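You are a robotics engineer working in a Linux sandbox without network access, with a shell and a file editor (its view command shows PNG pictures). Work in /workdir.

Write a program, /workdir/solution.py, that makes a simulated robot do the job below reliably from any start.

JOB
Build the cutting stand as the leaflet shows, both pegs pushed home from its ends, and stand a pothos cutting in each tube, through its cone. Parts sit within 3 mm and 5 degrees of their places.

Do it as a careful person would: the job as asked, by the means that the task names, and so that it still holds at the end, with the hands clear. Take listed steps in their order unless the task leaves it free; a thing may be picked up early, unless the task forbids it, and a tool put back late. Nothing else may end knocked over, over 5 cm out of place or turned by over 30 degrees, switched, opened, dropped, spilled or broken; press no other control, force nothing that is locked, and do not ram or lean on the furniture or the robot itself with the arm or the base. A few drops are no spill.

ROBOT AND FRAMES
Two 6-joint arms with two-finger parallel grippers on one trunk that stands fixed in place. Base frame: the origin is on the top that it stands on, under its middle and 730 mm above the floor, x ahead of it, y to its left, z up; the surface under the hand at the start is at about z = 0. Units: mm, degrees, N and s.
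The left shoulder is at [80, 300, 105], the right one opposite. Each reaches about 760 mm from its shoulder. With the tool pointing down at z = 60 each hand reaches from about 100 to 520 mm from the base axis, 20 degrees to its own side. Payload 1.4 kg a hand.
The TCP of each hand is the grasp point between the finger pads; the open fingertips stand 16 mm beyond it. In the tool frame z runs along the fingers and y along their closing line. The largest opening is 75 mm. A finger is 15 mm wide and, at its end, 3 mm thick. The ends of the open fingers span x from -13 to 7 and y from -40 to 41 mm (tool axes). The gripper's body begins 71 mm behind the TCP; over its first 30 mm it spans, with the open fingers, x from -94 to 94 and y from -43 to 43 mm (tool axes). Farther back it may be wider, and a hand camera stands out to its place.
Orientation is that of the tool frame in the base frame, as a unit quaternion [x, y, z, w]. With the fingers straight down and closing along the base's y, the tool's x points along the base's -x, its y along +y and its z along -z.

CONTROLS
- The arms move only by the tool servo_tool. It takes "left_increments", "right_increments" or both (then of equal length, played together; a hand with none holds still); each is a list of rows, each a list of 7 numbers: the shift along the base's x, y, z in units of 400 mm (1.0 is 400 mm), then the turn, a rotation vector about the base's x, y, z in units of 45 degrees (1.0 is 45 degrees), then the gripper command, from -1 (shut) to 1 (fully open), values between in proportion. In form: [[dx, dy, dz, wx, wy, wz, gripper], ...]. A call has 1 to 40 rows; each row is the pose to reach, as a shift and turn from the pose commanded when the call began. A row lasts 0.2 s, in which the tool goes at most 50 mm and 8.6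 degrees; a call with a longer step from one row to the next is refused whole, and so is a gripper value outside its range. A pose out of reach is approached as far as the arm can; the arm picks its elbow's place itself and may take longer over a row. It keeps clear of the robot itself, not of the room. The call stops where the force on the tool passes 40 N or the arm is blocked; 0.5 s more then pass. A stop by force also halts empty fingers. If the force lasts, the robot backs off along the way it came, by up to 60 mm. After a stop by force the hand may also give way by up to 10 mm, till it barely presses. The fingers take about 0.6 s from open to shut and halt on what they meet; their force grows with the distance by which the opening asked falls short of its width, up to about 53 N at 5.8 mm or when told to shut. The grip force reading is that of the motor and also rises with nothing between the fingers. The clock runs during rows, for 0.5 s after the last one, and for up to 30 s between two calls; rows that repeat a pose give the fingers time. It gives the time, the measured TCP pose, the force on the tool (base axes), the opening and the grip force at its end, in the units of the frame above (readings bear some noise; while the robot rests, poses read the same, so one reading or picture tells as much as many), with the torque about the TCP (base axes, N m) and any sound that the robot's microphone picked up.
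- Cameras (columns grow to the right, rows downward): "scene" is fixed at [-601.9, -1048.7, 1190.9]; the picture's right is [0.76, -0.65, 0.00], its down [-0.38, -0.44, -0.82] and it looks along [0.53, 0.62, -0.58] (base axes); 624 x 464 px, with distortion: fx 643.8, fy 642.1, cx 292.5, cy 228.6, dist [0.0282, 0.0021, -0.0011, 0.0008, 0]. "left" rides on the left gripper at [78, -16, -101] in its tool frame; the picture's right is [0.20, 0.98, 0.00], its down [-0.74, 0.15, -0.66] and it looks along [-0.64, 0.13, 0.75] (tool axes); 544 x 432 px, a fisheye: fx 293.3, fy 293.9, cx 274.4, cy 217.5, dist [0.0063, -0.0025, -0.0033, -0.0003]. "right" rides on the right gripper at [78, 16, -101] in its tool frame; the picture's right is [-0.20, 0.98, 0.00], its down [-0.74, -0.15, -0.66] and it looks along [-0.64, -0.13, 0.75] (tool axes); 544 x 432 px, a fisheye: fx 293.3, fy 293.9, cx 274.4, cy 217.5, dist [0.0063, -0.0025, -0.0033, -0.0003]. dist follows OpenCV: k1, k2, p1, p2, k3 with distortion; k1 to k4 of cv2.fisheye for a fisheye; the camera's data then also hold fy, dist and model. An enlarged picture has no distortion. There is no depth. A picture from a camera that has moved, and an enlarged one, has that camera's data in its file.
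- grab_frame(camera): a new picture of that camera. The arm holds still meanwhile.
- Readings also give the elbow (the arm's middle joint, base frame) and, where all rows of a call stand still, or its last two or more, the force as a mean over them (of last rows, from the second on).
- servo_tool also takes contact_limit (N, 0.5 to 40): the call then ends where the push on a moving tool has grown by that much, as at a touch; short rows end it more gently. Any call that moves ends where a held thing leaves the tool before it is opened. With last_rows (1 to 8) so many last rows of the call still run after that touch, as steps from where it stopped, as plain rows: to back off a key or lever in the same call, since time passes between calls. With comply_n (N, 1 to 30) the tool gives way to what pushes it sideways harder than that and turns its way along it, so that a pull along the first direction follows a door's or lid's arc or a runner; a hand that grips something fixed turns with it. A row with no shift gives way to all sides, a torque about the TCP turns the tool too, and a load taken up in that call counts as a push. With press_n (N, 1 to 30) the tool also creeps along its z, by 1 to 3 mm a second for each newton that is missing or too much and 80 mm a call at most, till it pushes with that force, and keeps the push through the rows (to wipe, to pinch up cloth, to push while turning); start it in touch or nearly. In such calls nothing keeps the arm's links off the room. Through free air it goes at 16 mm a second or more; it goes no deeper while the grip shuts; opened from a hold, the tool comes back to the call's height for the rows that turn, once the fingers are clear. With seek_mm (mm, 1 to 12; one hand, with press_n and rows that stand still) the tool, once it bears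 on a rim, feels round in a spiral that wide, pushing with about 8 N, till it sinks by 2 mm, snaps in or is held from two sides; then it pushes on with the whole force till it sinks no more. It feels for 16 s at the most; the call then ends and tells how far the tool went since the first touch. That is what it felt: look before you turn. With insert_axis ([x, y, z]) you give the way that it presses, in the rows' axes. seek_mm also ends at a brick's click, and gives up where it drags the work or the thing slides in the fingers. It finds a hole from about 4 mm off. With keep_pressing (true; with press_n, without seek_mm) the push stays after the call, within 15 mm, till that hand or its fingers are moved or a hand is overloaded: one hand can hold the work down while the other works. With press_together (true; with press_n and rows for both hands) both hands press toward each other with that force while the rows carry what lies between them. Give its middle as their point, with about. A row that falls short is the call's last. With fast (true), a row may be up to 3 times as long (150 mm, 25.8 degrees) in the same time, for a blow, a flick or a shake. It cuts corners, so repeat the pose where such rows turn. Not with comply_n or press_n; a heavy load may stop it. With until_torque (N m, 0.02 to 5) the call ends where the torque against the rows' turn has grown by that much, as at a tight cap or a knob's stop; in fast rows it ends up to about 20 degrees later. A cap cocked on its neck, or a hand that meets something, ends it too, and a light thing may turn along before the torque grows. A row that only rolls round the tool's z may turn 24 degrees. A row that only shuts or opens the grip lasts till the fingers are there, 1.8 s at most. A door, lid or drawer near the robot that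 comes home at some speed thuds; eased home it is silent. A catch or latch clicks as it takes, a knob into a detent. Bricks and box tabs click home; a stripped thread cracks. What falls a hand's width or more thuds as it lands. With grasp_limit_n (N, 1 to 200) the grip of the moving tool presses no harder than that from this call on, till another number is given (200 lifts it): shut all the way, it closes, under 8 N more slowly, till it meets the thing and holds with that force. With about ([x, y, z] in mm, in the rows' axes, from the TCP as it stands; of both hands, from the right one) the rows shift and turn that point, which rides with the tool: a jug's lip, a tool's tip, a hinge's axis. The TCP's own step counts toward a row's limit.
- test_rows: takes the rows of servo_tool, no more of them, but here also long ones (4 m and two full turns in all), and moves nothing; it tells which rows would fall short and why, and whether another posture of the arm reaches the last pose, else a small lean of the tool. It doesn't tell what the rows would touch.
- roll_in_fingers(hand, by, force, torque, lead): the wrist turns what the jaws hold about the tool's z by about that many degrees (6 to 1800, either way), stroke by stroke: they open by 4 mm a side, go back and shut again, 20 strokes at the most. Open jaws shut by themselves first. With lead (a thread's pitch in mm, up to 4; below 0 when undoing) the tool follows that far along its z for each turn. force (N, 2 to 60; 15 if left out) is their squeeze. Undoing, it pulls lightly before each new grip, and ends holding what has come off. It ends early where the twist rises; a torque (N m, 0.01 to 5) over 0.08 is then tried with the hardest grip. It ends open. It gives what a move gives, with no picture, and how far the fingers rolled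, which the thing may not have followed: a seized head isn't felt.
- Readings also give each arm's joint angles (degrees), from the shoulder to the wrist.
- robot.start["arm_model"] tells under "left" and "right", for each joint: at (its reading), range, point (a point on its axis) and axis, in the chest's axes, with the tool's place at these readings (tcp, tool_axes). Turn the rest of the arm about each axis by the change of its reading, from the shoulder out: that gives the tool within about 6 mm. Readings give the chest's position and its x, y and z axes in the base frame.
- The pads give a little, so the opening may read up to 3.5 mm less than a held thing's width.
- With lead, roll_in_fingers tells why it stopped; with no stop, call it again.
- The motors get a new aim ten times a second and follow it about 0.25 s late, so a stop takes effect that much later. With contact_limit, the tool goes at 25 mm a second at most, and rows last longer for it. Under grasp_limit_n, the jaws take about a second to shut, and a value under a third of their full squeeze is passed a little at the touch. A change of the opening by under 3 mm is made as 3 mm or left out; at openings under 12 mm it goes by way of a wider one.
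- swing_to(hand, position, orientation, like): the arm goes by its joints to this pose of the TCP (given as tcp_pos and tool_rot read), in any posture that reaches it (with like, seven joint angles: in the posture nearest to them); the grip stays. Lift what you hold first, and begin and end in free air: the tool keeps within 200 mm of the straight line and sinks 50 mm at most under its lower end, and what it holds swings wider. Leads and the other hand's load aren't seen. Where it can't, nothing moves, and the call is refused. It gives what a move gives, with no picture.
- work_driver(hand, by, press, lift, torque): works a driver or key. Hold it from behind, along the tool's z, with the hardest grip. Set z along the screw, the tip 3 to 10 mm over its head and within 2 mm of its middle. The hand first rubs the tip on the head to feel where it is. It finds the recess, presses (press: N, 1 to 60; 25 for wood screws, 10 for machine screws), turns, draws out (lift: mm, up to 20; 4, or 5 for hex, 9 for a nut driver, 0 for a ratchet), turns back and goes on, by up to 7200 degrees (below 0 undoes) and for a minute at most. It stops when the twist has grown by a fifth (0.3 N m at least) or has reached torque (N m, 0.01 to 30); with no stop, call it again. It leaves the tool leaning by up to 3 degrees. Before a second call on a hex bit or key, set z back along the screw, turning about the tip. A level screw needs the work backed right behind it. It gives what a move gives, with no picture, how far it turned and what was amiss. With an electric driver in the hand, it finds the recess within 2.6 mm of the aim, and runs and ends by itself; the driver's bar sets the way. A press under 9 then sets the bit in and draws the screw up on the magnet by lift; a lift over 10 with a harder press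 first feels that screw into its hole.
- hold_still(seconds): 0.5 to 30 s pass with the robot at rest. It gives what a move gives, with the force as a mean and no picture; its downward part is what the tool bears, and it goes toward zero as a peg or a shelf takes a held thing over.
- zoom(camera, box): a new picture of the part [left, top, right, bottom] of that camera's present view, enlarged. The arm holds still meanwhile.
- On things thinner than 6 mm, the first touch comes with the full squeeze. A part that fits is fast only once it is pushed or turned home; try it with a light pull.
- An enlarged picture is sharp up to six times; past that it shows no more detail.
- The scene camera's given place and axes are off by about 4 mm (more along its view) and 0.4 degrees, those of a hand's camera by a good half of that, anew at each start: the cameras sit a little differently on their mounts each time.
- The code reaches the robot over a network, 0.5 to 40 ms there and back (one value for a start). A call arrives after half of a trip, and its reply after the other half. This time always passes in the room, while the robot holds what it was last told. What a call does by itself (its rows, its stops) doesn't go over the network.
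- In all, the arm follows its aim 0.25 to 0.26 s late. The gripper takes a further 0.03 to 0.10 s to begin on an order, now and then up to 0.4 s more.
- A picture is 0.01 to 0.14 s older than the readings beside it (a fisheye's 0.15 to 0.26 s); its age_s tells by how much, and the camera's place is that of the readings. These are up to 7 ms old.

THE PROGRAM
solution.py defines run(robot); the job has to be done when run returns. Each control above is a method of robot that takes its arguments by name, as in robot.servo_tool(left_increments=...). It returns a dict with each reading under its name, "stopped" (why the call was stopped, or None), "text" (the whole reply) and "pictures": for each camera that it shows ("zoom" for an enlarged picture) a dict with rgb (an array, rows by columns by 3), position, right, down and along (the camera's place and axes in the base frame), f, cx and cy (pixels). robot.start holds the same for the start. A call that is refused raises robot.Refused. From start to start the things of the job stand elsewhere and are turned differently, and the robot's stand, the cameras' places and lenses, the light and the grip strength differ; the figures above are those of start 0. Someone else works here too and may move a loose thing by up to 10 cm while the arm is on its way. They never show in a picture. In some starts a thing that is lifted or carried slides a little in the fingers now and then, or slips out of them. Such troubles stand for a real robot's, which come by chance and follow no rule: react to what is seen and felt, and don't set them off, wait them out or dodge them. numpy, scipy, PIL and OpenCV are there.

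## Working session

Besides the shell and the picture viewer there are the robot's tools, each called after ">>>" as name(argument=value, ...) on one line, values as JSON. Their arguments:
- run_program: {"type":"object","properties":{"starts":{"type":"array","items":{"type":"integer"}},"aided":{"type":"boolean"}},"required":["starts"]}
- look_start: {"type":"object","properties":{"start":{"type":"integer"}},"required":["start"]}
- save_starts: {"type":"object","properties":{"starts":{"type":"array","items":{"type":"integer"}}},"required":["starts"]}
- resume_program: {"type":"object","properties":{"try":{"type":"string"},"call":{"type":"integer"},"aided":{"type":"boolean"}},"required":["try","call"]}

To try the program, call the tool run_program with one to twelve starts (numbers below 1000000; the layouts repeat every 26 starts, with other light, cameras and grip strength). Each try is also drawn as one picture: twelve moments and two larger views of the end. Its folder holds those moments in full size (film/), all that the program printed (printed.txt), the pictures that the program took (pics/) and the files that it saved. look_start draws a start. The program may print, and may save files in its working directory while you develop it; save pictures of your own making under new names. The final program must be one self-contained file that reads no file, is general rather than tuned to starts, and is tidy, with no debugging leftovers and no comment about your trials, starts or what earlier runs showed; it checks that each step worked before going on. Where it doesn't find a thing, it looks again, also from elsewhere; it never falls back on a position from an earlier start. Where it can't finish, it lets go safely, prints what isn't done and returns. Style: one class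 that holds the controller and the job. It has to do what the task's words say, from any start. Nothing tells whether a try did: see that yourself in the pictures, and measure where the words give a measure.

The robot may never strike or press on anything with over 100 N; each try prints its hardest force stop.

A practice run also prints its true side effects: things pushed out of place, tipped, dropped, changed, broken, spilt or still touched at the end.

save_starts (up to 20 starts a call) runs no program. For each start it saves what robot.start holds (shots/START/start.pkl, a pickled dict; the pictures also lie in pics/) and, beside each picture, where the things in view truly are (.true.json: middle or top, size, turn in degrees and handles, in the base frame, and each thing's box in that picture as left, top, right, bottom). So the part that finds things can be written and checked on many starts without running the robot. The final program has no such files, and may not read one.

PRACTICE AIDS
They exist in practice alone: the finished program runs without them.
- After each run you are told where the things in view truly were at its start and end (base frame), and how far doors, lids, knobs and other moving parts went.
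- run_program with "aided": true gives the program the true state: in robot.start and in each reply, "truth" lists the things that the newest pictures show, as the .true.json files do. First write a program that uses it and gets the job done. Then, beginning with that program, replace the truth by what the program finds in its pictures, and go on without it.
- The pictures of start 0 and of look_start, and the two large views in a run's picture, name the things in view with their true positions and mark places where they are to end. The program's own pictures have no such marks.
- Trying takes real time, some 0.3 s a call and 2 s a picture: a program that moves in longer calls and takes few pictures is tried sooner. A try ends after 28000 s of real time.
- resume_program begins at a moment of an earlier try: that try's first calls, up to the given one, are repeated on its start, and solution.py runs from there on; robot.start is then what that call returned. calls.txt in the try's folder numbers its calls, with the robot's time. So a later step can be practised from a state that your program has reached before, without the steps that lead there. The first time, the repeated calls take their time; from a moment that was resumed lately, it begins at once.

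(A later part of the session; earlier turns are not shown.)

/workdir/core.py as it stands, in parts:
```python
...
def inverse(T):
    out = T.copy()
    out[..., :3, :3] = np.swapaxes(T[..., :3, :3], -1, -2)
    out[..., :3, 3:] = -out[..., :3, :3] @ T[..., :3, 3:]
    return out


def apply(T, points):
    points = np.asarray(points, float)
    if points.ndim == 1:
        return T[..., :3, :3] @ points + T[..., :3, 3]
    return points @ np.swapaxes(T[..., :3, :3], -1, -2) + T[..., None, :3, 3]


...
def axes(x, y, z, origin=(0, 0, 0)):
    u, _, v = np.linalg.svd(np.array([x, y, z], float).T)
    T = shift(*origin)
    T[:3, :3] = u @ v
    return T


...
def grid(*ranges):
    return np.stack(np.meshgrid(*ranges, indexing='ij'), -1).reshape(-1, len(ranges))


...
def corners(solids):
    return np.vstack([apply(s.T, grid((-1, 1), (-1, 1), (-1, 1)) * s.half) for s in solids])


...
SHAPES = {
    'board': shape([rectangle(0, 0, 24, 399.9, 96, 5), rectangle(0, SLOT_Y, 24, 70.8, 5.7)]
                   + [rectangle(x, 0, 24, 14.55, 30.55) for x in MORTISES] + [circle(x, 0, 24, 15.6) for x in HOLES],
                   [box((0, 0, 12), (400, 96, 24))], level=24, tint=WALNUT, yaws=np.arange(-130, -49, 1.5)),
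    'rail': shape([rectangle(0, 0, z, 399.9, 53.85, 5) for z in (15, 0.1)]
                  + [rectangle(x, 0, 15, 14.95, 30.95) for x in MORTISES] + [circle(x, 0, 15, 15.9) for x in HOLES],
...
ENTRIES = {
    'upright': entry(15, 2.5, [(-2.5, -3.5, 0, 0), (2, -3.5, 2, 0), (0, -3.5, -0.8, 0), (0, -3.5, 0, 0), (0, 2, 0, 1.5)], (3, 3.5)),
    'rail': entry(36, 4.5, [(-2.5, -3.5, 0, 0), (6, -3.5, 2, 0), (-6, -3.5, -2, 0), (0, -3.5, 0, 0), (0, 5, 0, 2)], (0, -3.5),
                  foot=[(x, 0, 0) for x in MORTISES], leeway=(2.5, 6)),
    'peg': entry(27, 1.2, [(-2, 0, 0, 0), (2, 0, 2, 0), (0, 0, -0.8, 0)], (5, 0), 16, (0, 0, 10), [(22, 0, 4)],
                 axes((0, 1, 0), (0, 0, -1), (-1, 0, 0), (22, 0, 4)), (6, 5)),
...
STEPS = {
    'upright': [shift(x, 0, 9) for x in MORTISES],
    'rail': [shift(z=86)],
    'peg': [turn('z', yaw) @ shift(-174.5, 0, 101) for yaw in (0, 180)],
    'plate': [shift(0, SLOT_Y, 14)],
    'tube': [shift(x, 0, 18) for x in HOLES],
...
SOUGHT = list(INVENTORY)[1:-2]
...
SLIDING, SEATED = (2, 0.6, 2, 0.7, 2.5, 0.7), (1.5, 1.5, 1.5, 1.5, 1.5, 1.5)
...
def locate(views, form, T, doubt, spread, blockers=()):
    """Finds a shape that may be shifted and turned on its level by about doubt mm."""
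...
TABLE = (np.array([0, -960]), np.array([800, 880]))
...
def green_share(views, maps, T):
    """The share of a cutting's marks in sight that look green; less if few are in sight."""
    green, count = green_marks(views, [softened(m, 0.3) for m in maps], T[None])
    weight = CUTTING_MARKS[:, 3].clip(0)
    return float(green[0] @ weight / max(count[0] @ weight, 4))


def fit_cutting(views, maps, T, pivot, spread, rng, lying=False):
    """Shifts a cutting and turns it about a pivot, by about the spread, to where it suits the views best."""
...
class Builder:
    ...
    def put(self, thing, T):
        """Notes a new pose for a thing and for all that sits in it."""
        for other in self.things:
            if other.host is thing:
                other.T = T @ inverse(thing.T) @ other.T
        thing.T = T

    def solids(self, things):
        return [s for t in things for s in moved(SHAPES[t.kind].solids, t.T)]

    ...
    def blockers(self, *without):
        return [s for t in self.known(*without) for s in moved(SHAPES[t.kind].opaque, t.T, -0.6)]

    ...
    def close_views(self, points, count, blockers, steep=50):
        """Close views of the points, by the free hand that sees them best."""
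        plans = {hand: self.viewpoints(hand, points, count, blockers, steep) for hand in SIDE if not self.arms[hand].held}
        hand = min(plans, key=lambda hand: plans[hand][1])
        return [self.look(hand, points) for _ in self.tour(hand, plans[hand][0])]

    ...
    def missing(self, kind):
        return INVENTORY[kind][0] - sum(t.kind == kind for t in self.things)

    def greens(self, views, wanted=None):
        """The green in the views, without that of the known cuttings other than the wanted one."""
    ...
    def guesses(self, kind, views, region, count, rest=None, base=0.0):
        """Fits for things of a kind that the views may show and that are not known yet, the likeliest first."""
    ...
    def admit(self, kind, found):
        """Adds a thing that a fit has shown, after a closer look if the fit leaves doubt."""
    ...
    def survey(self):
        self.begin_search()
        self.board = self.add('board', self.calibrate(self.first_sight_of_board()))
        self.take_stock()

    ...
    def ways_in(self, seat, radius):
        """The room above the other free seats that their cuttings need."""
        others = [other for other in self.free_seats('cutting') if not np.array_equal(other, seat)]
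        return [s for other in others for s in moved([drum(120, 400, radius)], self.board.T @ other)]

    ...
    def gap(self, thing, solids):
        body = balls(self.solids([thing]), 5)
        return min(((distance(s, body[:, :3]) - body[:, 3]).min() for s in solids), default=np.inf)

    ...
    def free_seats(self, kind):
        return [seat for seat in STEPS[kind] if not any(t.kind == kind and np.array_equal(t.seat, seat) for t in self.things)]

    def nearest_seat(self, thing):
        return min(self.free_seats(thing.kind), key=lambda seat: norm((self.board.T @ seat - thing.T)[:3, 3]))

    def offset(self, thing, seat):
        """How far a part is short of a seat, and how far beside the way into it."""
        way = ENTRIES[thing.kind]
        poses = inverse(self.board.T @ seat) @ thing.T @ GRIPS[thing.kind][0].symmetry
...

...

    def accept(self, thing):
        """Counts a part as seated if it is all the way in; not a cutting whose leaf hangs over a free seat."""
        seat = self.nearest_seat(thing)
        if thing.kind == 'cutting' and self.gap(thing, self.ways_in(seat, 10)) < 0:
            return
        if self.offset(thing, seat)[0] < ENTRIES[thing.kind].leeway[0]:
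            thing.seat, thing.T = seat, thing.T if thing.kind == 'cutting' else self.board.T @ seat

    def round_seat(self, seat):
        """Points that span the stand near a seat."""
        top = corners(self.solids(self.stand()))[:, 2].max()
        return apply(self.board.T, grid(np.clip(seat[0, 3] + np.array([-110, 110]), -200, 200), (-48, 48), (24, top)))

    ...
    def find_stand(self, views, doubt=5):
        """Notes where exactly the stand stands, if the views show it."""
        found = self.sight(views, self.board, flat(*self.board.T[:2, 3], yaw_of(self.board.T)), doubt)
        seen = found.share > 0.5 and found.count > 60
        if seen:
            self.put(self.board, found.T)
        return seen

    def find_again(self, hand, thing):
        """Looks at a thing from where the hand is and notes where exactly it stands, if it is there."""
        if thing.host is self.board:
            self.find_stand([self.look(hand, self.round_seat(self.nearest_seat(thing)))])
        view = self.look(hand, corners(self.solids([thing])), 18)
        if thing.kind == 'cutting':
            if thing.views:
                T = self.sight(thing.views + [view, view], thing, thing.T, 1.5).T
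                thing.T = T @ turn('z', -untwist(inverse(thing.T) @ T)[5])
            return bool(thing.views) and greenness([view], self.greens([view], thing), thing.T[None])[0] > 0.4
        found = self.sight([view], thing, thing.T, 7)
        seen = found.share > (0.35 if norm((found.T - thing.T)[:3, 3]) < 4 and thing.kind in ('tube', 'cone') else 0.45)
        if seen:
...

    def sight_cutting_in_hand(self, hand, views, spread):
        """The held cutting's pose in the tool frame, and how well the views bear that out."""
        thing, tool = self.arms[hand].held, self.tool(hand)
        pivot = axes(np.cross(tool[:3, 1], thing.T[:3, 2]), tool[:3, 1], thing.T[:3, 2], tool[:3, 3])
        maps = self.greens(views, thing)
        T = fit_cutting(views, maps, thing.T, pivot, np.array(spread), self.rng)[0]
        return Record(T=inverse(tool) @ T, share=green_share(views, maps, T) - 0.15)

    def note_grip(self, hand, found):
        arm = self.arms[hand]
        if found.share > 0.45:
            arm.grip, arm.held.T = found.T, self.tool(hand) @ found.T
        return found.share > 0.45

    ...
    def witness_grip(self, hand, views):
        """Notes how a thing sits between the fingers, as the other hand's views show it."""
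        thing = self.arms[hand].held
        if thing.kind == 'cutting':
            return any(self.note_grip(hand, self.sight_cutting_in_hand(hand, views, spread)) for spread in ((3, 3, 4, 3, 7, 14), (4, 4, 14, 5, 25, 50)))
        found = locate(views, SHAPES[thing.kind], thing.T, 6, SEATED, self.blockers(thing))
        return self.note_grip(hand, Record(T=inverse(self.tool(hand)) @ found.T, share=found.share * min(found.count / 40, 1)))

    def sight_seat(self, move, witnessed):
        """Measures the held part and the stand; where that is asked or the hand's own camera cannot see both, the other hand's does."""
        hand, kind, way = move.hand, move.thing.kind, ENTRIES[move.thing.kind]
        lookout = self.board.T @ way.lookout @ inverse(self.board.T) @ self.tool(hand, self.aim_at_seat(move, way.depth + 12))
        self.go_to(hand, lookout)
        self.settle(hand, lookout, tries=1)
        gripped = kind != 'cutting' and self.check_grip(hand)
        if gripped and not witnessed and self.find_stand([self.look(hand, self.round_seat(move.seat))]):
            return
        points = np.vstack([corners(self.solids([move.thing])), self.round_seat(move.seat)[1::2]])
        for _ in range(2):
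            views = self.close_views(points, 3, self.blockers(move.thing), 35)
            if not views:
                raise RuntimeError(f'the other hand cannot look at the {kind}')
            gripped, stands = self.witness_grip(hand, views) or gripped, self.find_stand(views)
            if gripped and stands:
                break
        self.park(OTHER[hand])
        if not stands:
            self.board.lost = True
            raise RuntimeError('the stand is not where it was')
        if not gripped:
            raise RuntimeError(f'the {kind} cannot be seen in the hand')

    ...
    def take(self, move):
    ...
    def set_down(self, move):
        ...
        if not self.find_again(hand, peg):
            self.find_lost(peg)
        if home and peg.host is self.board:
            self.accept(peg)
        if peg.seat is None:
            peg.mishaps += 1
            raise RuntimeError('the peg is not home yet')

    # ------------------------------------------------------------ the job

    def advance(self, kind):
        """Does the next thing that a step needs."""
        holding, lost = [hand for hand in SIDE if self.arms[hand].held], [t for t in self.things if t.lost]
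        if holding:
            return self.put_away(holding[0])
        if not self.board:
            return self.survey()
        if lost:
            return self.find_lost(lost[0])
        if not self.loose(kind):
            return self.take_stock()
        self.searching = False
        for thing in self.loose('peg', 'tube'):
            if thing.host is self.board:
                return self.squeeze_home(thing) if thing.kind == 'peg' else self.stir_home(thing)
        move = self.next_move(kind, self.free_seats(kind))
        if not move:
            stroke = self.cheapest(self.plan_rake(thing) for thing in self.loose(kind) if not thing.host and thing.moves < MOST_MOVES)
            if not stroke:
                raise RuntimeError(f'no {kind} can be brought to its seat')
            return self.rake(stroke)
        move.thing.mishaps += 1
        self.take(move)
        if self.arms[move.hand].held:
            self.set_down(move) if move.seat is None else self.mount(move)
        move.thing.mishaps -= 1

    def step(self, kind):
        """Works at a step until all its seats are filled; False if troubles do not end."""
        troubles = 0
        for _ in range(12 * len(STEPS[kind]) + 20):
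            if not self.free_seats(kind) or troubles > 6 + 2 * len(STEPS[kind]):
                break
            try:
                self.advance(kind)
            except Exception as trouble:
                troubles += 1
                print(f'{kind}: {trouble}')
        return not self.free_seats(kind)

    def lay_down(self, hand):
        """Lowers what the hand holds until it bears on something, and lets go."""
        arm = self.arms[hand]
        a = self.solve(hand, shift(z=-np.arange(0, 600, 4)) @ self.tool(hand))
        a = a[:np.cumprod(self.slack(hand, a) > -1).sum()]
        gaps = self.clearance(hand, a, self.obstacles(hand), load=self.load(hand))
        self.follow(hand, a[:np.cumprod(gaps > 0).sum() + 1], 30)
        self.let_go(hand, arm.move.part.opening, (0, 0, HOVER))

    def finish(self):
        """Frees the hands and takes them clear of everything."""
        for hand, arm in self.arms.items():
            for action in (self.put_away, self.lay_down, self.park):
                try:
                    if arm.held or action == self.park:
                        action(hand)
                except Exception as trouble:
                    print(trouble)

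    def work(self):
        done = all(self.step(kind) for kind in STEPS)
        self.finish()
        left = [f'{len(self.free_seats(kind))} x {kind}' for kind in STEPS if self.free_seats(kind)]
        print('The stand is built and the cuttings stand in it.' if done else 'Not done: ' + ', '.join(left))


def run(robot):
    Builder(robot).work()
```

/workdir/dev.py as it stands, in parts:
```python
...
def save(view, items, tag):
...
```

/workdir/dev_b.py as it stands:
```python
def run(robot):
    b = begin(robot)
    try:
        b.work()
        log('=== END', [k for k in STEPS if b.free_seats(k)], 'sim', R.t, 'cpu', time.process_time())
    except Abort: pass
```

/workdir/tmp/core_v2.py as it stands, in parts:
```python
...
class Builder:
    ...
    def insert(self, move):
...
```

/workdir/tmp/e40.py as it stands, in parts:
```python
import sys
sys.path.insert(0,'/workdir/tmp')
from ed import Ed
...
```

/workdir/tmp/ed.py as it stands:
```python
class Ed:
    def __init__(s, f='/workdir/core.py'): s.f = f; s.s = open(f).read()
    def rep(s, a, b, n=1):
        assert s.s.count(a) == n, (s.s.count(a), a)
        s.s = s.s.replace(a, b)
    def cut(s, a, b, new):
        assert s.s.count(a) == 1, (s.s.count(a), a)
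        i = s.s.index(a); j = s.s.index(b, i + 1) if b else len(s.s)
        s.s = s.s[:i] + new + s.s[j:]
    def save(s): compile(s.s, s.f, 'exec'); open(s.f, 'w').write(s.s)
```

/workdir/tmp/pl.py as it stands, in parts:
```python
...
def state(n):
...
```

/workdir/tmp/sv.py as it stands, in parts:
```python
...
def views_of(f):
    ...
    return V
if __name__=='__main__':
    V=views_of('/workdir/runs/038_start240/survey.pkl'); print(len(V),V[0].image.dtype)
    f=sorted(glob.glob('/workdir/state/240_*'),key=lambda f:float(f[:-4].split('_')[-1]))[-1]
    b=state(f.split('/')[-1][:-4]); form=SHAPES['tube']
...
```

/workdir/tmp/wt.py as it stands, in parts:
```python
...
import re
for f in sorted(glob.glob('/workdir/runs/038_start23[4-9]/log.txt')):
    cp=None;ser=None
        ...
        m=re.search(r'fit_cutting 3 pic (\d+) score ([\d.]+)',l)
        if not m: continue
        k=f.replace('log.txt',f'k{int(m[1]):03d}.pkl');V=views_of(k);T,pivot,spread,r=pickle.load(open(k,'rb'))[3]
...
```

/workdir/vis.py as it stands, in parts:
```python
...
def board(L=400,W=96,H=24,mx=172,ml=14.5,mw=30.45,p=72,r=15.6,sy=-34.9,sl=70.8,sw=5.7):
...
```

```bash
cd /workdir && cat > tmp/e41.py <<'EOF'
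import sys
sys.path.insert(0,'/workdir/tmp')
from ed import Ed
e=Ed()
e.cut("    def accept(self, thing):","    def round_seat(self, seat):",'''    def filled(self, kind, seat):
        """Whether a part of a kind is seated above or below a seat."""
        return any(t.kind == kind and t.seat is not None and t.seat[0, 3] == seat[0, 3] for t in self.things)

    def accept(self, thing):
        """Counts a part as seated if it is all the way in; not a cutting that has no cone, or whose leaf hangs over a free seat."""
        seat = self.nearest_seat(thing)
        if thing.kind == 'cutting' and (not self.filled('cone', seat) or self.gap(thing, self.ways_in(seat, 10)) < 0):
            return
        if self.offset(thing, seat)[0] < ENTRIES[thing.kind].leeway[0]:
            thing.seat, thing.T = seat, thing.T if thing.kind == 'cutting' else self.board.T @ seat

''')
e.rep('''            self.put(self.board, found.T)
        return seen

''','''            self.put(self.board, found.T)
            if len(views) > 1:
                self.check_cones(views)
        return seen

    def check_cones(self, views):
        """Makes sure that no cone has come off its tube while no cutting held it there."""
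        for cone in self.things:
            if cone.kind == 'cone' and cone.seat is not None and not self.filled('cutting', cone.seat):
                found = locate(views, SHAPES['cone'], cone.T, 3, SEATED, self.blockers(cone))
                if found.count > 70 and found.share < 0.42:
                    cone.seat, cone.lost = None, True
                    raise RuntimeError('a cone has come off its tube')

''')
e.cut("    def sight_cutting_in_hand(self, hand, views, spread):","    def note_grip(self, hand, found):",'''    def sight_cutting_in_hand(self, hand, views, *spreads):
        """The held cutting's pose in the tool frame, how well the views bear that out, and how sure they make it."""
        thing, tool = self.arms[hand].held, self.tool(hand)
        pivot = axes(np.cross(tool[:3, 1], thing.T[:3, 2]), tool[:3, 1], thing.T[:3, 2], tool[:3, 3])
        maps = self.greens(views, thing)
        T, score = max((fit_cutting(views, maps, thing.T, pivot, np.array(spread), self.rng) for spread in spreads), key=lambda result: result[1])
        return Record(T=inverse(tool) @ T, share=green_share(views, maps, T) - 0.15, score=score)

''')
e.rep('''            return any(self.note_grip(hand, self.sight_cutting_in_hand(hand, views, spread)) for spread in ((3, 3, 4, 3, 7, 14), (4, 4, 14, 5, 25, 50)))
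''','''            found = self.sight_cutting_in_hand(hand, views, (3, 3, 4, 3, 7, 14), (6, 6, 8, 6, 12, 25), (4, 4, 14, 5, 25, 50))
            return found.score > 0.63 and self.note_grip(hand, found)
''')
e.rep('''        points = np.vstack([corners(self.solids([move.thing])), self.round_seat(move.seat)[1::2]])
        for _ in range(2):
            views = self.close_views(points, 3, self.blockers(move.thing), 35)
            if not views:
                raise RuntimeError(f'the other hand cannot look at the {kind}')
            gripped, stands = self.witness_grip(hand, views) or gripped, self.find_stand(views)
''','''        points, album = np.vstack([corners(self.solids([move.thing])), self.round_seat(move.seat)[1::2]]), []
        if kind == 'cutting':
            points = np.vstack([points, apply(move.thing.T, grid((0,), (0,), np.arange(0, 120, 10)))])
        for _ in range(3 if kind == 'cutting' else 2):
            views = self.close_views(points, 3, self.blockers(move.thing), 35)
            if not views:
                raise RuntimeError(f'the other hand cannot look at the {kind}')
            album = views + album * (kind == 'cutting')
            gripped, stands = self.witness_grip(hand, album) or gripped, self.find_stand(views)
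''')
e.cut("    def step(self, kind):","    def lay_down(self, hand):","")
e.cut("    def work(self):","def run(robot):",'''    def work(self):
        """Works at the first step that has a free seat, for as long as there is one and its troubles are not too many."""
        turns = {kind: 20 + 12 * len(seats) for kind, seats in STEPS.items()}
        patience = {kind: 7 + 2 * len(seats) for kind, seats in STEPS.items()}
        while (kind := next(filter(self.free_seats, STEPS), None)) and turns[kind] and patience[kind]:
            turns[kind] -= 1
            try:
                self.advance(kind)
            except Exception as trouble:
                patience[kind] -= 1
                self.report(f'{kind} step: {trouble}')
        self.finish()
        left = [f'{len(self.free_seats(kind))} x {kind}' for kind in STEPS if self.free_seats(kind)]
        self.report('Not done: ' + ', '.join(left) if left else 'The stand is built and the cuttings stand in it.')


''')
e.rep('''                    print(trouble)
''','''                    self.report(trouble)
''')
e.rep('''    # ------------------------------------------------------------ the job

''','''    # ------------------------------------------------------------ the job

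    def report(self, text):
        print(f"{self.reply['time_s']:5.0f} s  {text}")

''')
e.rep('''        move.thing.mishaps += 1
        self.take(move)
        if self.arms[move.hand].held:
            self.set_down(move) if''','''        (x, y), goal = move.thing.T[:2, 3], 'a better place' if move.seat is None else 'its seat'
        self.report(f'The {move.hand} hand brings the {move.thing.kind} at ({x:.0f}, {y:.0f}) to {goal}.')
        move.thing.mishaps += 1
        self.take(move)
        if self.arms[move.hand].held:
            self.set_down(move) if''')
e.save()
EOF
python3 tmp/e41.py && python3 -m py_compile core.py; python3 --version; grep -n "step\|work" dev.py dev_b.py | cut -c1-160; cd tmp; sed -i "s/if not m: continue/if not m or cp is None: continue/; s/038_start23\[4-9\]/038_start235/" wt.py; timeout 200 python3 wt.py; cd ..; grep -E "no free way" -B6 runs/038_start234/log.txt | grep -E "===|FAILED" | cut -c1-200 | head -12; grep -E "no free way" -B8 runs/038_start237/log.txt | grep -E "===|FAILED" | cut -c1-200 | head
```

```text
Python 3.13.15
dev.py:20:    pickle.dump((R.n, {k: v for k, v in b.__dict__.items() if k not in ('robot', 'scan')}), open(f'/workdir/state/{START}_{R.t:.1f}.pkl', 'wb'))
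dev.py:112:        f = min(glob.glob(f'/workdir/state/{START}_*.pkl'), key=lambda f: abs(float(f[:-4].split('_')[-1]) - R.t))
dev_b.py:4:        b.work()
235 188 0.53 0.52/0.71 d 8.3 0.64/0.98 d25.8 0.62/0.83 d 9.3 seen twice 4
235 227 0.70 0.71/0.96 d 0.1 0.70/0.96 d 0.5 0.71/0.96 d 0.2 seen twice 9
235 233 0.76 0.76/0.97 d 0.2 0.76/0.97 d 0.7 0.76/0.97 d 0.2 seen twice 9
235 262 0.70 0.70/0.90 d 0.2 0.70/0.91 d 1.1 0.70/0.91 d 1.1 seen twice 9
235 312 0.74 0.74/1.00 d 0.9 0.50/0.77 d74.1 0.76/1.00 d 3.2 seen twice 1
235 336 0.75 0.76/0.97 d 0.7 0.75/0.97 d 0.9 0.75/0.97 d 1.1 seen twice 10
[330 902s] mount === rail5 SEATED host board (381.1,109.2,86.0 yaw -89.8 tilt 0.0)
[331 903s] === take peg14 (163.6,-135.8,-0.1 yaw 172.1 tilt 0.0) left[0] cost 5.8 seat 174 tcp [-6. -0. 18.] lean 42 a [-85.  35.  86.  48. -40. -74.]
[332 906s] go FAILED left [-89.5  32.8  81.6  58.2 -40.4 -79. ]
[332 906s] === TROUBLE the left arm finds no free way ['take', 'take', 'hover', 'go_to']
[387 1053s] squeeze_home === peg15 SEATED host board (380.8,284.2,101.1 yaw -89.8 tilt 0.1)
[388 1054s] === take peg14 (163.6,-135.8,-0.1 yaw 172.1 tilt 0.0) left[0] cost 6.5 seat 174 tcp [-6. -0. 21.] lean 42 a [-85.  35.  86.  48. -40. -74.]
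[389 1056s] go FAILED left [-89.5  32.7  81.1  58.9 -40.4 -79. ]
[389 1056s] === TROUBLE the left arm finds no free way ['take', 'take', 'hover', 'go_to']
[390 1058s] === take peg14 (163.6,-135.8,-0.1 yaw 172.1 tilt 0.0) left[0] cost 6.4 seat 174 tcp [-6. -0. 18.] lean 42 a [-85.  35.  86.  48. -40. -74.]
[391 1061s] go FAILED left [-89.5  32.8  81.6  58.2 -40.4 -79. ]
[391 1061s] === TROUBLE the left arm finds no free way ['take', 'take', 'hover', 'go_to']
[307 882s] go FAILED left [70. -8. 62. 75.  0.  0.]
[307 882s] === TROUBLE the right arm finds no free way ['g', 'mount', 'sight_seat', 'go_to']
[309 891s] go FAILED left [70. -8. 62. 75.  0.  0.]
[309 891s] === TROUBLE the right arm finds no free way ['put_away', 'g', 'set_down', 'go_to']
```

```bash
cd /workdir && sed -n '/    def between/,/    def bearing/p;/    def go(/,/    def reach/p;/    def guesses/,/    def access/p' core.py
```

```text
    def between(self, hand, a, b, step=14):
        length = self.travel_of(hand, np.linspace(a, b, 6)).sum()
        return np.linspace(a, b, int(length / step) + 2)

    def rising(self, hand, a, height):
        """Postures that take the TCP straight up, the hand leaning outward only as far as the joints ask."""
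        T, out, lean = self.tool(hand, a), [a], 0.0
        sideways = turn('z', a[0])
        for z in np.arange(10, height + 9.9, 10):
            leans = lean + np.arange(0, 9)
            poses = shift(*T[:3, 3]) @ shift(z=z) @ sideways @ turn('y', -leans) @ inverse(sideways) @ shift(*-T[:3, 3]) @ T
            options = self.solve(hand, poses)
            fine = np.flatnonzero(self.slack(hand, options) >= min(5, self.slack(hand, a) - 0.5))
            if not len(fine):
                break
            lean = leans[fine[0]]
            out.append(options[fine[0]])
        return np.array(out)

    def escaping(self, hand, a, obstacles, load):
        """Postures that take the hand, step by step, to where it has the most room, and then up."""
        out, steps = [a], shift(*10 * unit(grid((-1, 0, 1), (-1, 0, 1), (1, 0.1))).T)
        for _ in range(10):
            options = self.solve(hand, steps @ self.tool(hand, out[-1]))
            options = options[self.slack(hand, options) >= min(2, self.slack(hand, a))]
            gaps = self.clearance(hand, options, obstacles, load=load)
            if not len(options) or gaps.max() > 35:
                break
            out.append(options[gaps.argmax()])
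        return np.array(out[:-1] + list(self.rising(hand, out[-1], 80)))

    def find_way(self, hand, goal):
        """A chain of postures to the goal, clear of everything known, and its gaps; None if there is no way."""
        start, obstacles, load = self.joints(hand), self.obstacles(hand), self.load(hand)
        ends = self.gaps(hand, np.array([start, goal]), obstacles, load=load)
        if ends[1].min() < -3:
            return None
        ends = np.minimum(ends, np.maximum(ends.min(1, keepdims=True), 4)) - 2
        ups = [self.rising(hand, a, 160) for a in (start, goal)]

        def drawn_in(a, share):
            return a + share * (np.array([a[0], -15, 68, 68, 0, a[5]]) - a)

        def routes():
            yield [start, goal]
            for i, j in ((0, 5), (5, 0), (5, 5), (10, 10), (16, 16)):
                yield [*ups[0][:i + 1:2], *ups[1][:j + 1:2][::-1]]
            for s, t in ((0.3, 0.3), (0.6, 0.6), (1, 0.4), (0.4, 1), (1, 1)):
                yield [start, drawn_in(start, s), drawn_in(goal, t), goal]
            outs = [self.escaping(hand, a, obstacles, load) for a in (start, goal)]
            yield from ([*first, *last[::-1]] for first in (ups[0][:9], outs[0]) for last in (ups[1][:9], outs[1]))
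            for _ in range(50):
                first, last = (up[:self.rng.integers(1, 18):2] if self.rng.random() < 0.5 else out for up, out in zip(ups, outs))
                vias = [drawn_in(a, self.rng.uniform(0.1, 1)) + self.rng.normal(size=6) * (12, 10, 10, 15, 20, 30) for a in (first[-1], last[-1])]
                yield [*first, *np.clip(vias, LOW + (8, 8, 35, 8, 8, 8), HIGH - 8), *last[::-1]]

        for margin, slope in ((30, 0.25), (14, 0.06)):
            for route in routes():
                a = np.vstack([start] + [self.between(hand, p, q)[1:] for p, q in zip(route, route[1:])])
                gone = np.r_[0, np.cumsum(self.travel_of(hand, a))][:, None]
                need = np.minimum(margin, np.minimum(ends[0] + slope * gone, ends[1] + slope * (gone[-1] - gone)))
                if (self.gaps(hand, a[1::4], obstacles, load=load) >= need[1::4]).all():
                    gaps = self.gaps(hand, a, obstacles, load=load)
                    if (gaps >= need).all():
                        return a[1:], gaps[1:].min(1)
        return None

    # ------------------------------------------------------------ moving

    def bearing(self, hand, a):
    def go(self, hand, goal):
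        """Goes to a posture, slowly where the way is narrow."""
        way = self.find_way(hand, goal) or self.back_off(hand) and self.find_way(hand, goal)
        if way:
            self.follow(hand, way[0], np.clip(5 * way[1], 45, 190))
        return bool(way)

    def back_off(self, hand):
        """Takes a hand out of a tight spot, if it is in one and can gain room."""
        obstacles, load = self.obstacles(hand), self.load(hand)
        a = self.escaping(hand, self.joints(hand), obstacles, load)
        gaps = self.clearance(hand, a, obstacles, load=load)
        last = gaps[:np.cumprod(gaps >= min(gaps[0] - 2, 5)).sum()].argmax()
        gains = gaps[0] < 12 and gaps[last] > gaps[0] + 5
        if gains:
            self.follow(hand, a[1:last + 1], 40)
        return gains

    def go_to(self, hand, T):
        if not (self.park(OTHER[hand]) and self.go(hand, self.reach(hand, T))):
            raise RuntimeError(f'the {hand} arm finds no free way')

    def reach(self, hand, poses):
    def guesses(self, kind, views, region, count, rest=None, base=0.0):
        """Fits for things of a kind that the views may show and that are not known yet, the likeliest first."""
        if kind == 'cutting':
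            standing = [t.T @ hole @ ANY_YAW for t in self.known() if t.kind == 'block' for hole in IN_BLOCK]
            for T, score in spot_cuttings(views, self.greens(views), region, count, standing, self.rng):
                yield Record(T=T, share=score - 0.2)
            return
        form, blockers, rigid = SHAPES[kind], self.blockers(), self.solids([t for t in self.known() if t.kind != 'cutting'])
        count += 6 if region is TABLE else 3
        for T, score in spot(views, form if rest is None else from_above(form, rest), region, blockers, base):
            if not count or score < INVENTORY[kind][1] * (1 if rest is None else 0.5):
                return
            T = T if rest is None else T @ rest
            core = balls(moved(form.solids[:1], T), 12)[:, :3]
            if all(distance(s, core).min() > 0 for s in rigid):
                count -= 1
                best = sorted(views, key=lambda v: -len(visible_edges(v, form, T, blockers)[0]))[:6]
                found = locate(best, form, T, 12 if kind in ('leaflet', 'carton') else 5, STANDING if rest is None else FALLEN, blockers)
                if rest is not None:
                    found.share *= min(found.count / norm(form.solids[0].half) / 2, 1)
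                yield found

    def admit(self, kind, found):
        """Adds a thing that a fit has shown, after a closer look if the fit leaves doubt."""
        form, least = SHAPES[kind], INVENTORY[kind][2]
        if 0.6 * least < found.share < least + 0.08:
            views = self.close_views(corners(moved(form.solids, found.T)), 3, self.blockers())
            if not views:
                return
            if kind == 'cutting':
                T, score = fit_lying_cutting(views, self.greens(views), found.T, 5, self.rng)
                found = Record(T=T, share=score - 0.2)
            else:
                found = locate(views, form, found.T, 4, STANDING, self.blockers())
        if found.share > least:
            thing = self.add(kind, found.T)
            thing.host = self.holder_of(thing)
            for content, offset in IN_RACK if kind == 'rack' else ():
                self.add(content, found.T @ offset, thing)

    def take_stock(self):
        """Looks over the table, from ever new sides, until nothing is missing."""
        self.begin_search()
        views = []
        for count in (30, 10, 10):
            views += self.scan(TABLE, count, views)
            for kind in filter(self.missing, SOUGHT):
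                for found in self.guesses(kind, views, TABLE, self.missing(kind)):
                    self.admit(kind, found)
                    if not self.missing(kind):
                        break
            if not any(map(self.missing, SOUGHT)):
                break
        self.tabletop = np.vstack([self.tabletop, corners(self.solids(self.things))[:, :2]])
        self.room = POLE + moved(WALL, shift(x=max(705, self.tabletop[:, 0].max())))

    def survey(self):
        self.begin_search()
        self.board = self.add('board', self.calibrate(self.first_sight_of_board()))
        self.take_stock()

    # ------------------------------------------------------------ planning

    def access(self, hand, thing, part, stations, turns, usable, hosts, ignored=(), turn_costs=None):
```

```bash
cd /workdir && sed -i 's/            for _ in range(50):\n                first, last/X/' core.py && python3 - <<'EOF'
import sys
sys.path.insert(0,'/workdir/tmp')
from ed import Ed
e=Ed()
e.rep("""            for _ in range(50):
                first, last""","""            for _ in range(120):
                first, last""")
e.save()
EOF
sed -n '/    def first_sight_of_board/,/    def greens/p;/    def __init__/,/    def read_joints/p' core.py; sed -n 1,14p core.py; cd tmp; cat > t1.py <<'EOF'
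from sv import *
import time
V=views_of('/workdir/runs/038_start240/survey.pkl')
f=sorted(glob.glob('/workdir/state/240_*'),key=lambda f:float(f[:-4].split('_')[-1]))[0]
b=state(f.split('/')[-1][:-4]); b.things=[b.board]; b.close_views=lambda *a:[]
for kind in filter(b.missing,SOUGHT):
    t0=time.time()
    for found in b.guesses(kind,V,TABLE,b.missing(kind)):
        print(kind,found.T[:2,3].round(),round(found.share,2))
        b.admit(kind,found)
        if not b.missing(kind): break
    print('  missing',b.missing(kind),round(time.time()-t0))
b.reply={'time_s':3.0};b.report('x');print(next(filter(b.free_seats, STEPS), None), b.filled('cone',STEPS['cone'][0]))
EOF
timeout 280 python3 t1.py
```

```text
    def __init__(self, robot):
        self.robot = robot
        self.reply = robot.start
        self.rng = np.random.default_rng(0)
        self.lenses = robot.start['pictures']
        self.arms = {}
        for hand, side in SIDE.items():
            arm = self.arms[hand] = Record(
                nominal=shift(60, 300 * side), errors=ERROR_MEAN.copy(), spring=np.zeros(6), bearing=np.zeros(6), play=0.0,
                opening=FULL_OPENING, asked=FULL_OPENING, held=None, grip=None, move=None, read=None)
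            arm.foot = arm.nominal
            arm.read = self.read_joints(hand)
            arm.mount = inverse(frames(arm.nominal, arm.read)[-1]) @ camera_pose(self.lenses[hand])
        self.scene_pose = camera_pose(self.lenses['scene'])
        self.things, self.serial, self.board = [], 0, None
        self.room, self.searching = POLE + moved(WALL, shift(x=705)), False
        self.tabletop = grid((60,), (-330, 330))

    # ------------------------------------------------------------ where the arms are

    def read_joints(self, hand):
    def first_sight_of_board(self):
        """The board as the scene camera shows it; the arm on its side bows aside in case it hides the board."""
        views, form = [], SHAPES['board']
        hand = 'left' if self.scene_pose[1, 3] > 0 else 'right'
        self.park(OTHER[hand])
        for posture in (parked(hand), (95 * SIDE[hand], 25, 60, 60, 0, 0), (50 * SIDE[hand], 30, 60, 45, 0, 0)):
            self.go(hand, np.array(posture, float))
            views += [self.look('scene', grid((200, 580), (y - 230, y + 230), (0, 30)), 0) for y in (-300, 0, 300)]
            guesses = [(score, locate(views, form, T, 8, (8, 8, 8, 0.4, 0.4, 3))) for (T, score), _ in zip(spot(views, form, TABLE, []), range(4))]
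            score, found = max(guesses, key=lambda guess: guess[0] * guess[1].share)
            if score > 0.55 and found.share > 0.7:
                break
        return flat(*found.T[:2, 3], yaw_of(found.T))

    def missing(self, kind):
        return INVENTORY[kind][0] - sum(t.kind == kind for t in self.things)

    def greens(self, views, wanted=None):
"""Builds the cutting stand of the leaflet and stands a pothos cutting in each tube.

Lengths are in mm, angles in degrees, poses are 4 x 4 matrices in the base frame.
"""
from types import SimpleNamespace as Record

import cv2
import numpy as np
from scipy.spatial import ConvexHull
from scipy.spatial.transform import Rotation

# ---------------------------------------------------------------- poses


leaflet [549. 249.] 0.79
  missing 0 4
block [501. 583.] 0.53
  missing 0 4
carton [ 700. -332.] 0.69
  missing 0 3
  missing 1 4
rack [507. -87.] 0.68
  missing 0 4
cone [680. -34.] 0.63
cone [160.  85.] 0.76
cone [385. -42.] 0.59
cone [ 298. -228.] 0.62
  missing 0 5
  missing 2 5
tube [ 268. -909.] 0.21
tube [695. 630.] 0.44
tube [ 324. -927.] 0.29
tube [ 390. -889.] 0.33
tube [ -2. 563.] 0.11
tube [ 250. -963.] 0.15
tube [ 638. -354.] 0.35
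tube [ 268. -831.] 0.19
tube [549. 117.] 0.29
tube [  0. 598.] 0.07
  missing 4 10
cutting [295. 777.] 0.76
cutting [ 81. 665.] 0.74
cutting [154. 805.] 0.74
cutting [ 206. -188.] 0.73
  missing 0 16
    3 s  x
upright False
```

```bash
cd /workdir && cp core.py tmp/core_v11.py && cp core.py solution.py && python3 -c "import solution; print('ok')"
```

```text
ok
```

>>> run_program(starts=[246,247,248,249,250,251,252,253,254,255,256,257])

```text
start 246: the program ran to its end; ended at 2388 s after 987 calls; force stops 0; side effects: none; picture: runs/039_start246/film.png
truly, at the start (base frame, mm): walnut base board middle [408.0, -184.0, 12.0], turned -90.0 degrees; walnut rail middle [199.0, -202.0, 8.0], turned 91.0 degrees; walnut upright middle [504.0, -452.0, 64.0], turned -81.0 degrees; locking peg middle [325.0, 51.0, 9.0], turned -147.0 degrees; walnut upright middle [514.0, -511.0, 64.0], turned -81.0 degrees; locking peg middle [259.0, -486.0, 9.0], turned 113.0 degrees; brass name plate middle [526.0, -585.0, 28.0], turned -81.0 degrees; glass tube middle [405.0, 378.0, 53.0], turned -4.0 degrees; ceramic cone middle [282.0, -316.0, 15.0], turned 110.0 degrees; pothos cutting middle [325.0, 297.0, 15.0], turned 156.0 degrees; glass tube middle [118.0, -31.0, 53.0], turned 99.0 degrees; ceramic cone middle [393.0, -475.0, 15.0], turned 145.0 degrees; pothos cutting middle [575.0, 390.0, 15.0], turned -123.0 degrees; glass tube middle [344.0, 209.0, 53.0], turned 52.0 degrees; ceramic cone middle [305.0, -403.0, 15.0], turned 92.0 degrees; pothos cutting middle [607.0, 168.0, 15.0], turned 73.0 degrees
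truly, at the end (base frame, mm): walnut base board middle [407.0, -186.0, 12.0], turned -90.0 degrees; walnut rail middle [407.0, -185.0, 94.0], turned -90.0 degrees; walnut upright middle [407.0, -13.0, 66.0], turned -90.0 degrees; locking peg middle [407.0, -8.0, 110.0], turned 89.0 degrees; walnut upright middle [407.0, -357.0, 66.0], turned -90.0 degrees; locking peg middle [407.0, -361.0, 110.0], turned -90.0 degrees; brass name plate middle [372.0, -186.0, 30.0], turned -89.0 degrees; glass tube middle [407.0, -77.0, 71.0], turned -66.0 degrees; ceramic cone middle [407.0, -78.0, 126.0], turned 168.0 degrees; pothos cutting middle [437.0, -145.0, 133.0], turned -82.0 degrees; glass tube middle [407.0, -293.0, 71.0], turned 22.0 degrees; ceramic cone middle [406.0, -221.0, 126.0], turned -172.0 degrees; pothos cutting middle [433.0, -64.0, 133.0], turned -62.0 degrees; glass tube middle [407.0, -150.0, 71.0], turned 20.0 degrees; ceramic cone middle [407.0, -150.0, 126.0], turned 120.0 degrees; pothos cutting middle [410.0, -263.0, 133.0], turned -7.0 degrees
  310 s  The right hand brings the upright at (494, -528) to its seat.
  416 s  The right hand brings the upright at (486, -469) to its seat.
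  485 s  The right hand brings the rail at (189, -209) to its seat.
  609 s  The right hand brings the peg at (240, -496) to its seat.
  712 s  The left hand brings the peg at (322, 41) to its seat.
  843 s  The right hand brings the plate at (503, -603) to its seat.
  954 s  The right hand brings the tube at (114, -36) to its seat.
 1022 s  The right hand brings the tube at (173, 115) to its seat.
 1087 s  The right hand brings the tube at (347, 196) to its seat.
 1163 s  The left hand brings the tube at (413, 362) to its seat.
 1237 s  The right hand brings the cone at (303, -594) to its seat.
 1304 s  The right hand brings the cone at (374, -489) to its seat.
 1364 s  The right hand brings the cone at (289, -413) to its seat.
 1422 s  The right hand brings the cone at (269, -325) to its seat.
 1567 s  The left hand brings the cutting at (404, 192) to its seat.
 1732 s  The right hand brings the cutting at (445, 186) to its seat.
 1921 s  The left hand brings the cutting at (527, 61) to its seat.
 2145 s  The left hand brings the cutting at (687, 428) to its seat.
 2195 s  cutting step: the fingers missed the cutting
 2220 s  The left hand brings the cutting at (686, 417) to its seat.
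 2388 s  The stand is built and the cuttings stand in it.

start 247: the program ran to its end; ended at 2455 s after 987 calls; force stops 0; side effects: none; picture: runs/039_start247/film.png
truly, at the start (base frame, mm): walnut base board middle [363.0, 0.0, 12.0], turned -90.0 degrees; walnut rail middle [239.0, -28.0, 8.0], turned -94.0 degrees; walnut upright middle [445.0, -291.0, 64.0], turned -88.0 degrees; locking peg middle [148.0, 281.0, 9.0], turned -168.0 degrees; walnut upright middle [447.0, -351.0, 64.0], turned -88.0 degrees; locking peg middle [156.0, -344.0, 9.0], turned -113.0 degrees; brass name plate middle [449.0, -426.0, 28.0], turned -88.0 degrees; glass tube middle [337.0, 353.0, 53.0], turned -162.0 degrees; ceramic cone middle [633.0, -233.0, 15.0], turned -116.0 degrees; pothos cutting middle [412.0, 569.0, 20.0], turned -82.0 degrees; ceramic cone middle [289.0, -482.0, 15.0], turned -84.0 degrees; pothos cutting middle [108.0, 489.0, 50.0], turned -85.0 degrees; glass tube middle [230.0, 365.0, 53.0], turned -9.0 degrees; ceramic cone middle [307.0, -361.0, 15.0], turned 22.0 degrees; pothos cutting middle [482.0, 336.0, 7.0], turned -3.0 degrees; glass tube middle [372.0, 273.0, 53.0], turned 104.0 degrees
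truly, at the end (base frame, mm): walnut base board middle [363.0, 0.0, 12.0], turned -90.0 degrees; walnut rail middle [362.0, 0.0, 94.0], turned -90.0 degrees; walnut upright middle [363.0, 172.0, 66.0], turned -90.0 degrees; locking peg middle [362.0, 177.0, 110.0], turned 91.0 degrees; walnut upright middle [363.0, -172.0, 66.0], turned -90.0 degrees; locking peg middle [362.0, -176.0, 110.0], turned -90.0 degrees; brass name plate middle [328.0, 0.0, 30.0], turned -90.0 degrees; glass tube middle [363.0, 108.0, 71.0], turned 161.0 degrees; ceramic cone middle [633.0, -233.0, 15.0], turned -116.0 degrees; pothos cutting middle [412.0, 569.0, 20.0], turned -82.0 degrees; glass tube middle [363.0, 37.0, 71.0], turned -97.0 degrees; ceramic cone middle [289.0, -482.0, 15.0], turned -84.0 degrees; pothos cutting middle [108.0, 489.0, 50.0], turned -85.0 degrees; glass tube middle [363.0, -36.0, 71.0], turned -114.0 degrees; pothos cutting middle [482.0, 337.0, 7.0], turned -3.0 degrees; glass tube middle [407.0, 224.0, 28.0], turned 95.0 degrees
  488 s  The right hand brings the upright at (452, -348) to its seat.
  570 s  The right hand brings the upright at (450, -288) to its seat.
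  637 s  The right hand brings the rail at (243, -28) to its seat.
  753 s  The right hand brings the peg at (163, -345) to its seat.
  904 s  The left hand brings the cutting at (328, 520) to a better place.
  978 s  The left hand brings the tube at (375, 273) to a better place.
 1020 s  peg step: the tube slipped out of the left hand
 1591 s  peg step: the tube cannot be found
 1816 s  The left hand brings the tube at (338, 354) to a better place.
 1877 s  The left hand brings the peg at (149, 281) to a better place.
 1948 s  The left hand brings the peg at (301, 277) to its seat.
 2064 s  The right hand brings the plate at (455, -423) to its seat.
 2179 s  The left hand brings the tube at (229, 364) to its seat.
 2259 s  The left hand brings the tube at (583, 493) to its seat.
 2339 s  The left hand brings the tube at (455, 517) to its seat.
 2419 s  tube step: no tube can be brought to its seat
 2419 s  tube step: no tube can be brought to its seat
 2419 s  tube step: no tube can be brought to its seat
 2419 s  tube step: no tube can be brought to its seat
 2419 s  tube step: no tube can be brought to its seat
 2419 s  tube step: no tube can be brought to its seat
 2419 s  tube step: no tube can be brought to its seat
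 2419 s  tube step: no tube can be brought to its seat
 2419 s  tube step: no tube can be brought to its seat
 2419 s  tube step: no tube can be brought to its seat
 2419 s  tube step: no tube can be brought to its seat
 2419 s  tube step: no tube can be brought to its seat
 2419 s  tube step: no tube can be brought to its seat
 2419 s  tube step: no tube can be brought to its seat
 2419 s  tube step: no tube can be brought to its seat
 2455 s  Not done: 1 x tube, 4 x cone, 4 x cutting

start 248: the program ran to its end; ended at 2966 s after 1204 calls; force stops 0; side effects: none; picture: runs/039_start248/film.png
truly, at the start (base frame, mm): walnut base board middle [439.0, 46.0, 12.0], turned -87.0 degrees; walnut rail middle [293.0, 44.0, 8.0], turned -90.0 degrees; walnut upright middle [466.0, -231.0, 64.0], turned -91.0 degrees; locking peg middle [162.0, 68.0, 9.0], turned -6.0 degrees; walnut upright middle [465.0, -291.0, 64.0], turned -91.0 degrees; locking peg middle [309.0, -193.0, 9.0], turned -173.0 degrees; brass name plate middle [464.0, -366.0, 28.0], turned -91.0 degrees; glass tube middle [343.0, 286.0, 53.0], turned 157.0 degrees; ceramic cone middle [129.0, 8.0, 15.0], turned -118.0 degrees; pothos cutting middle [199.0, 437.0, 15.0], turned -154.0 degrees; glass tube middle [287.0, 344.0, 53.0], turned -60.0 degrees; ceramic cone middle [314.0, -255.0, 15.0], turned -7.0 degrees; pothos cutting middle [385.0, 556.0, 15.0], turned 124.0 degrees; glass tube middle [676.0, 487.0, 53.0], turned 25.0 degrees; ceramic cone middle [623.0, -362.0, 15.0], turned 152.0 degrees; pothos cutting middle [560.0, 306.0, 14.0], turned -59.0 degrees
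truly, at the end (base frame, mm): walnut base board middle [437.0, 46.0, 12.0], turned -87.0 degrees; walnut rail middle [436.0, 46.0, 94.0], turned -87.0 degrees; walnut upright middle [428.0, 218.0, 66.0], turned -87.0 degrees; locking peg middle [427.0, 222.0, 110.0], turned 93.0 degrees; walnut upright middle [446.0, -126.0, 66.0], turned -87.0 degrees; locking peg middle [446.0, -130.0, 110.0], turned -87.0 degrees; brass name plate middle [402.0, 44.0, 30.0], turned -87.0 degrees; glass tube middle [438.0, 10.0, 71.0], turned 119.0 degrees; ceramic cone middle [431.0, 155.0, 126.0], turned -72.0 degrees; pothos cutting middle [462.0, 93.0, 133.0], turned -70.0 degrees; glass tube middle [434.0, 82.0, 71.0], turned -106.0 degrees; ceramic cone middle [434.0, 82.0, 126.0], turned 39.0 degrees; pothos cutting middle [466.0, 21.0, 133.0], turned -72.0 degrees; glass tube middle [431.0, 154.0, 71.0], turned -19.0 degrees; ceramic cone middle [442.0, -62.0, 126.0], turned -175.0 degrees; pothos cutting middle [472.0, -59.0, 133.0], turned -86.0 degrees
  353 s  The left hand brings the cutting at (471, 228) to a better place.
  437 s  The right hand brings the upright at (459, -295) to its seat.
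  508 s  The right hand brings the upright at (462, -235) to its seat.
  593 s  The left hand brings the rail at (294, 41) to its seat.
  721 s  The right hand brings the peg at (307, -196) to its seat.
  738 s  peg step: the peg is not where it was
  757 s  The left hand brings the peg at (164, 69) to its seat.
  877 s  The right hand brings the peg at (306, -196) to its seat.
  998 s  The right hand brings the plate at (457, -370) to its seat.
 1071 s  The right hand brings the tube at (155, 250) to its seat.
 1149 s  The left hand brings the tube at (349, 281) to its seat.
 1222 s  The left hand brings the tube at (294, 341) to its seat.
 1287 s  The left hand brings the tube at (684, 476) to its seat.
 1368 s  The right hand brings the cone at (618, -371) to its seat.
 1448 s  The right hand brings the cone at (293, -334) to its seat.
 1504 s  The right hand brings the cone at (310, -258) to its seat.
 1565 s  The left hand brings the cone at (130, 9) to its seat.
 1639 s  The left hand brings the cutting at (202, 386) to its seat.
 1843 s  The left hand brings the cutting at (615, 410) to its seat.
 1940 s  cutting step: the cutting has turned too far between the fingers
 2076 s  The left hand brings the cutting at (413, 435) to its seat.
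 2298 s  The left hand brings the cutting at (326, 437) to its seat.
 2458 s  The left hand brings the cutting at (709, 387) to a better place.
 2529 s  cutting step: the fingers missed the cutting
 2556 s  The left hand brings the cutting at (713, 390) to a better place.
 2627 s  cutting step: the fingers missed the cutting
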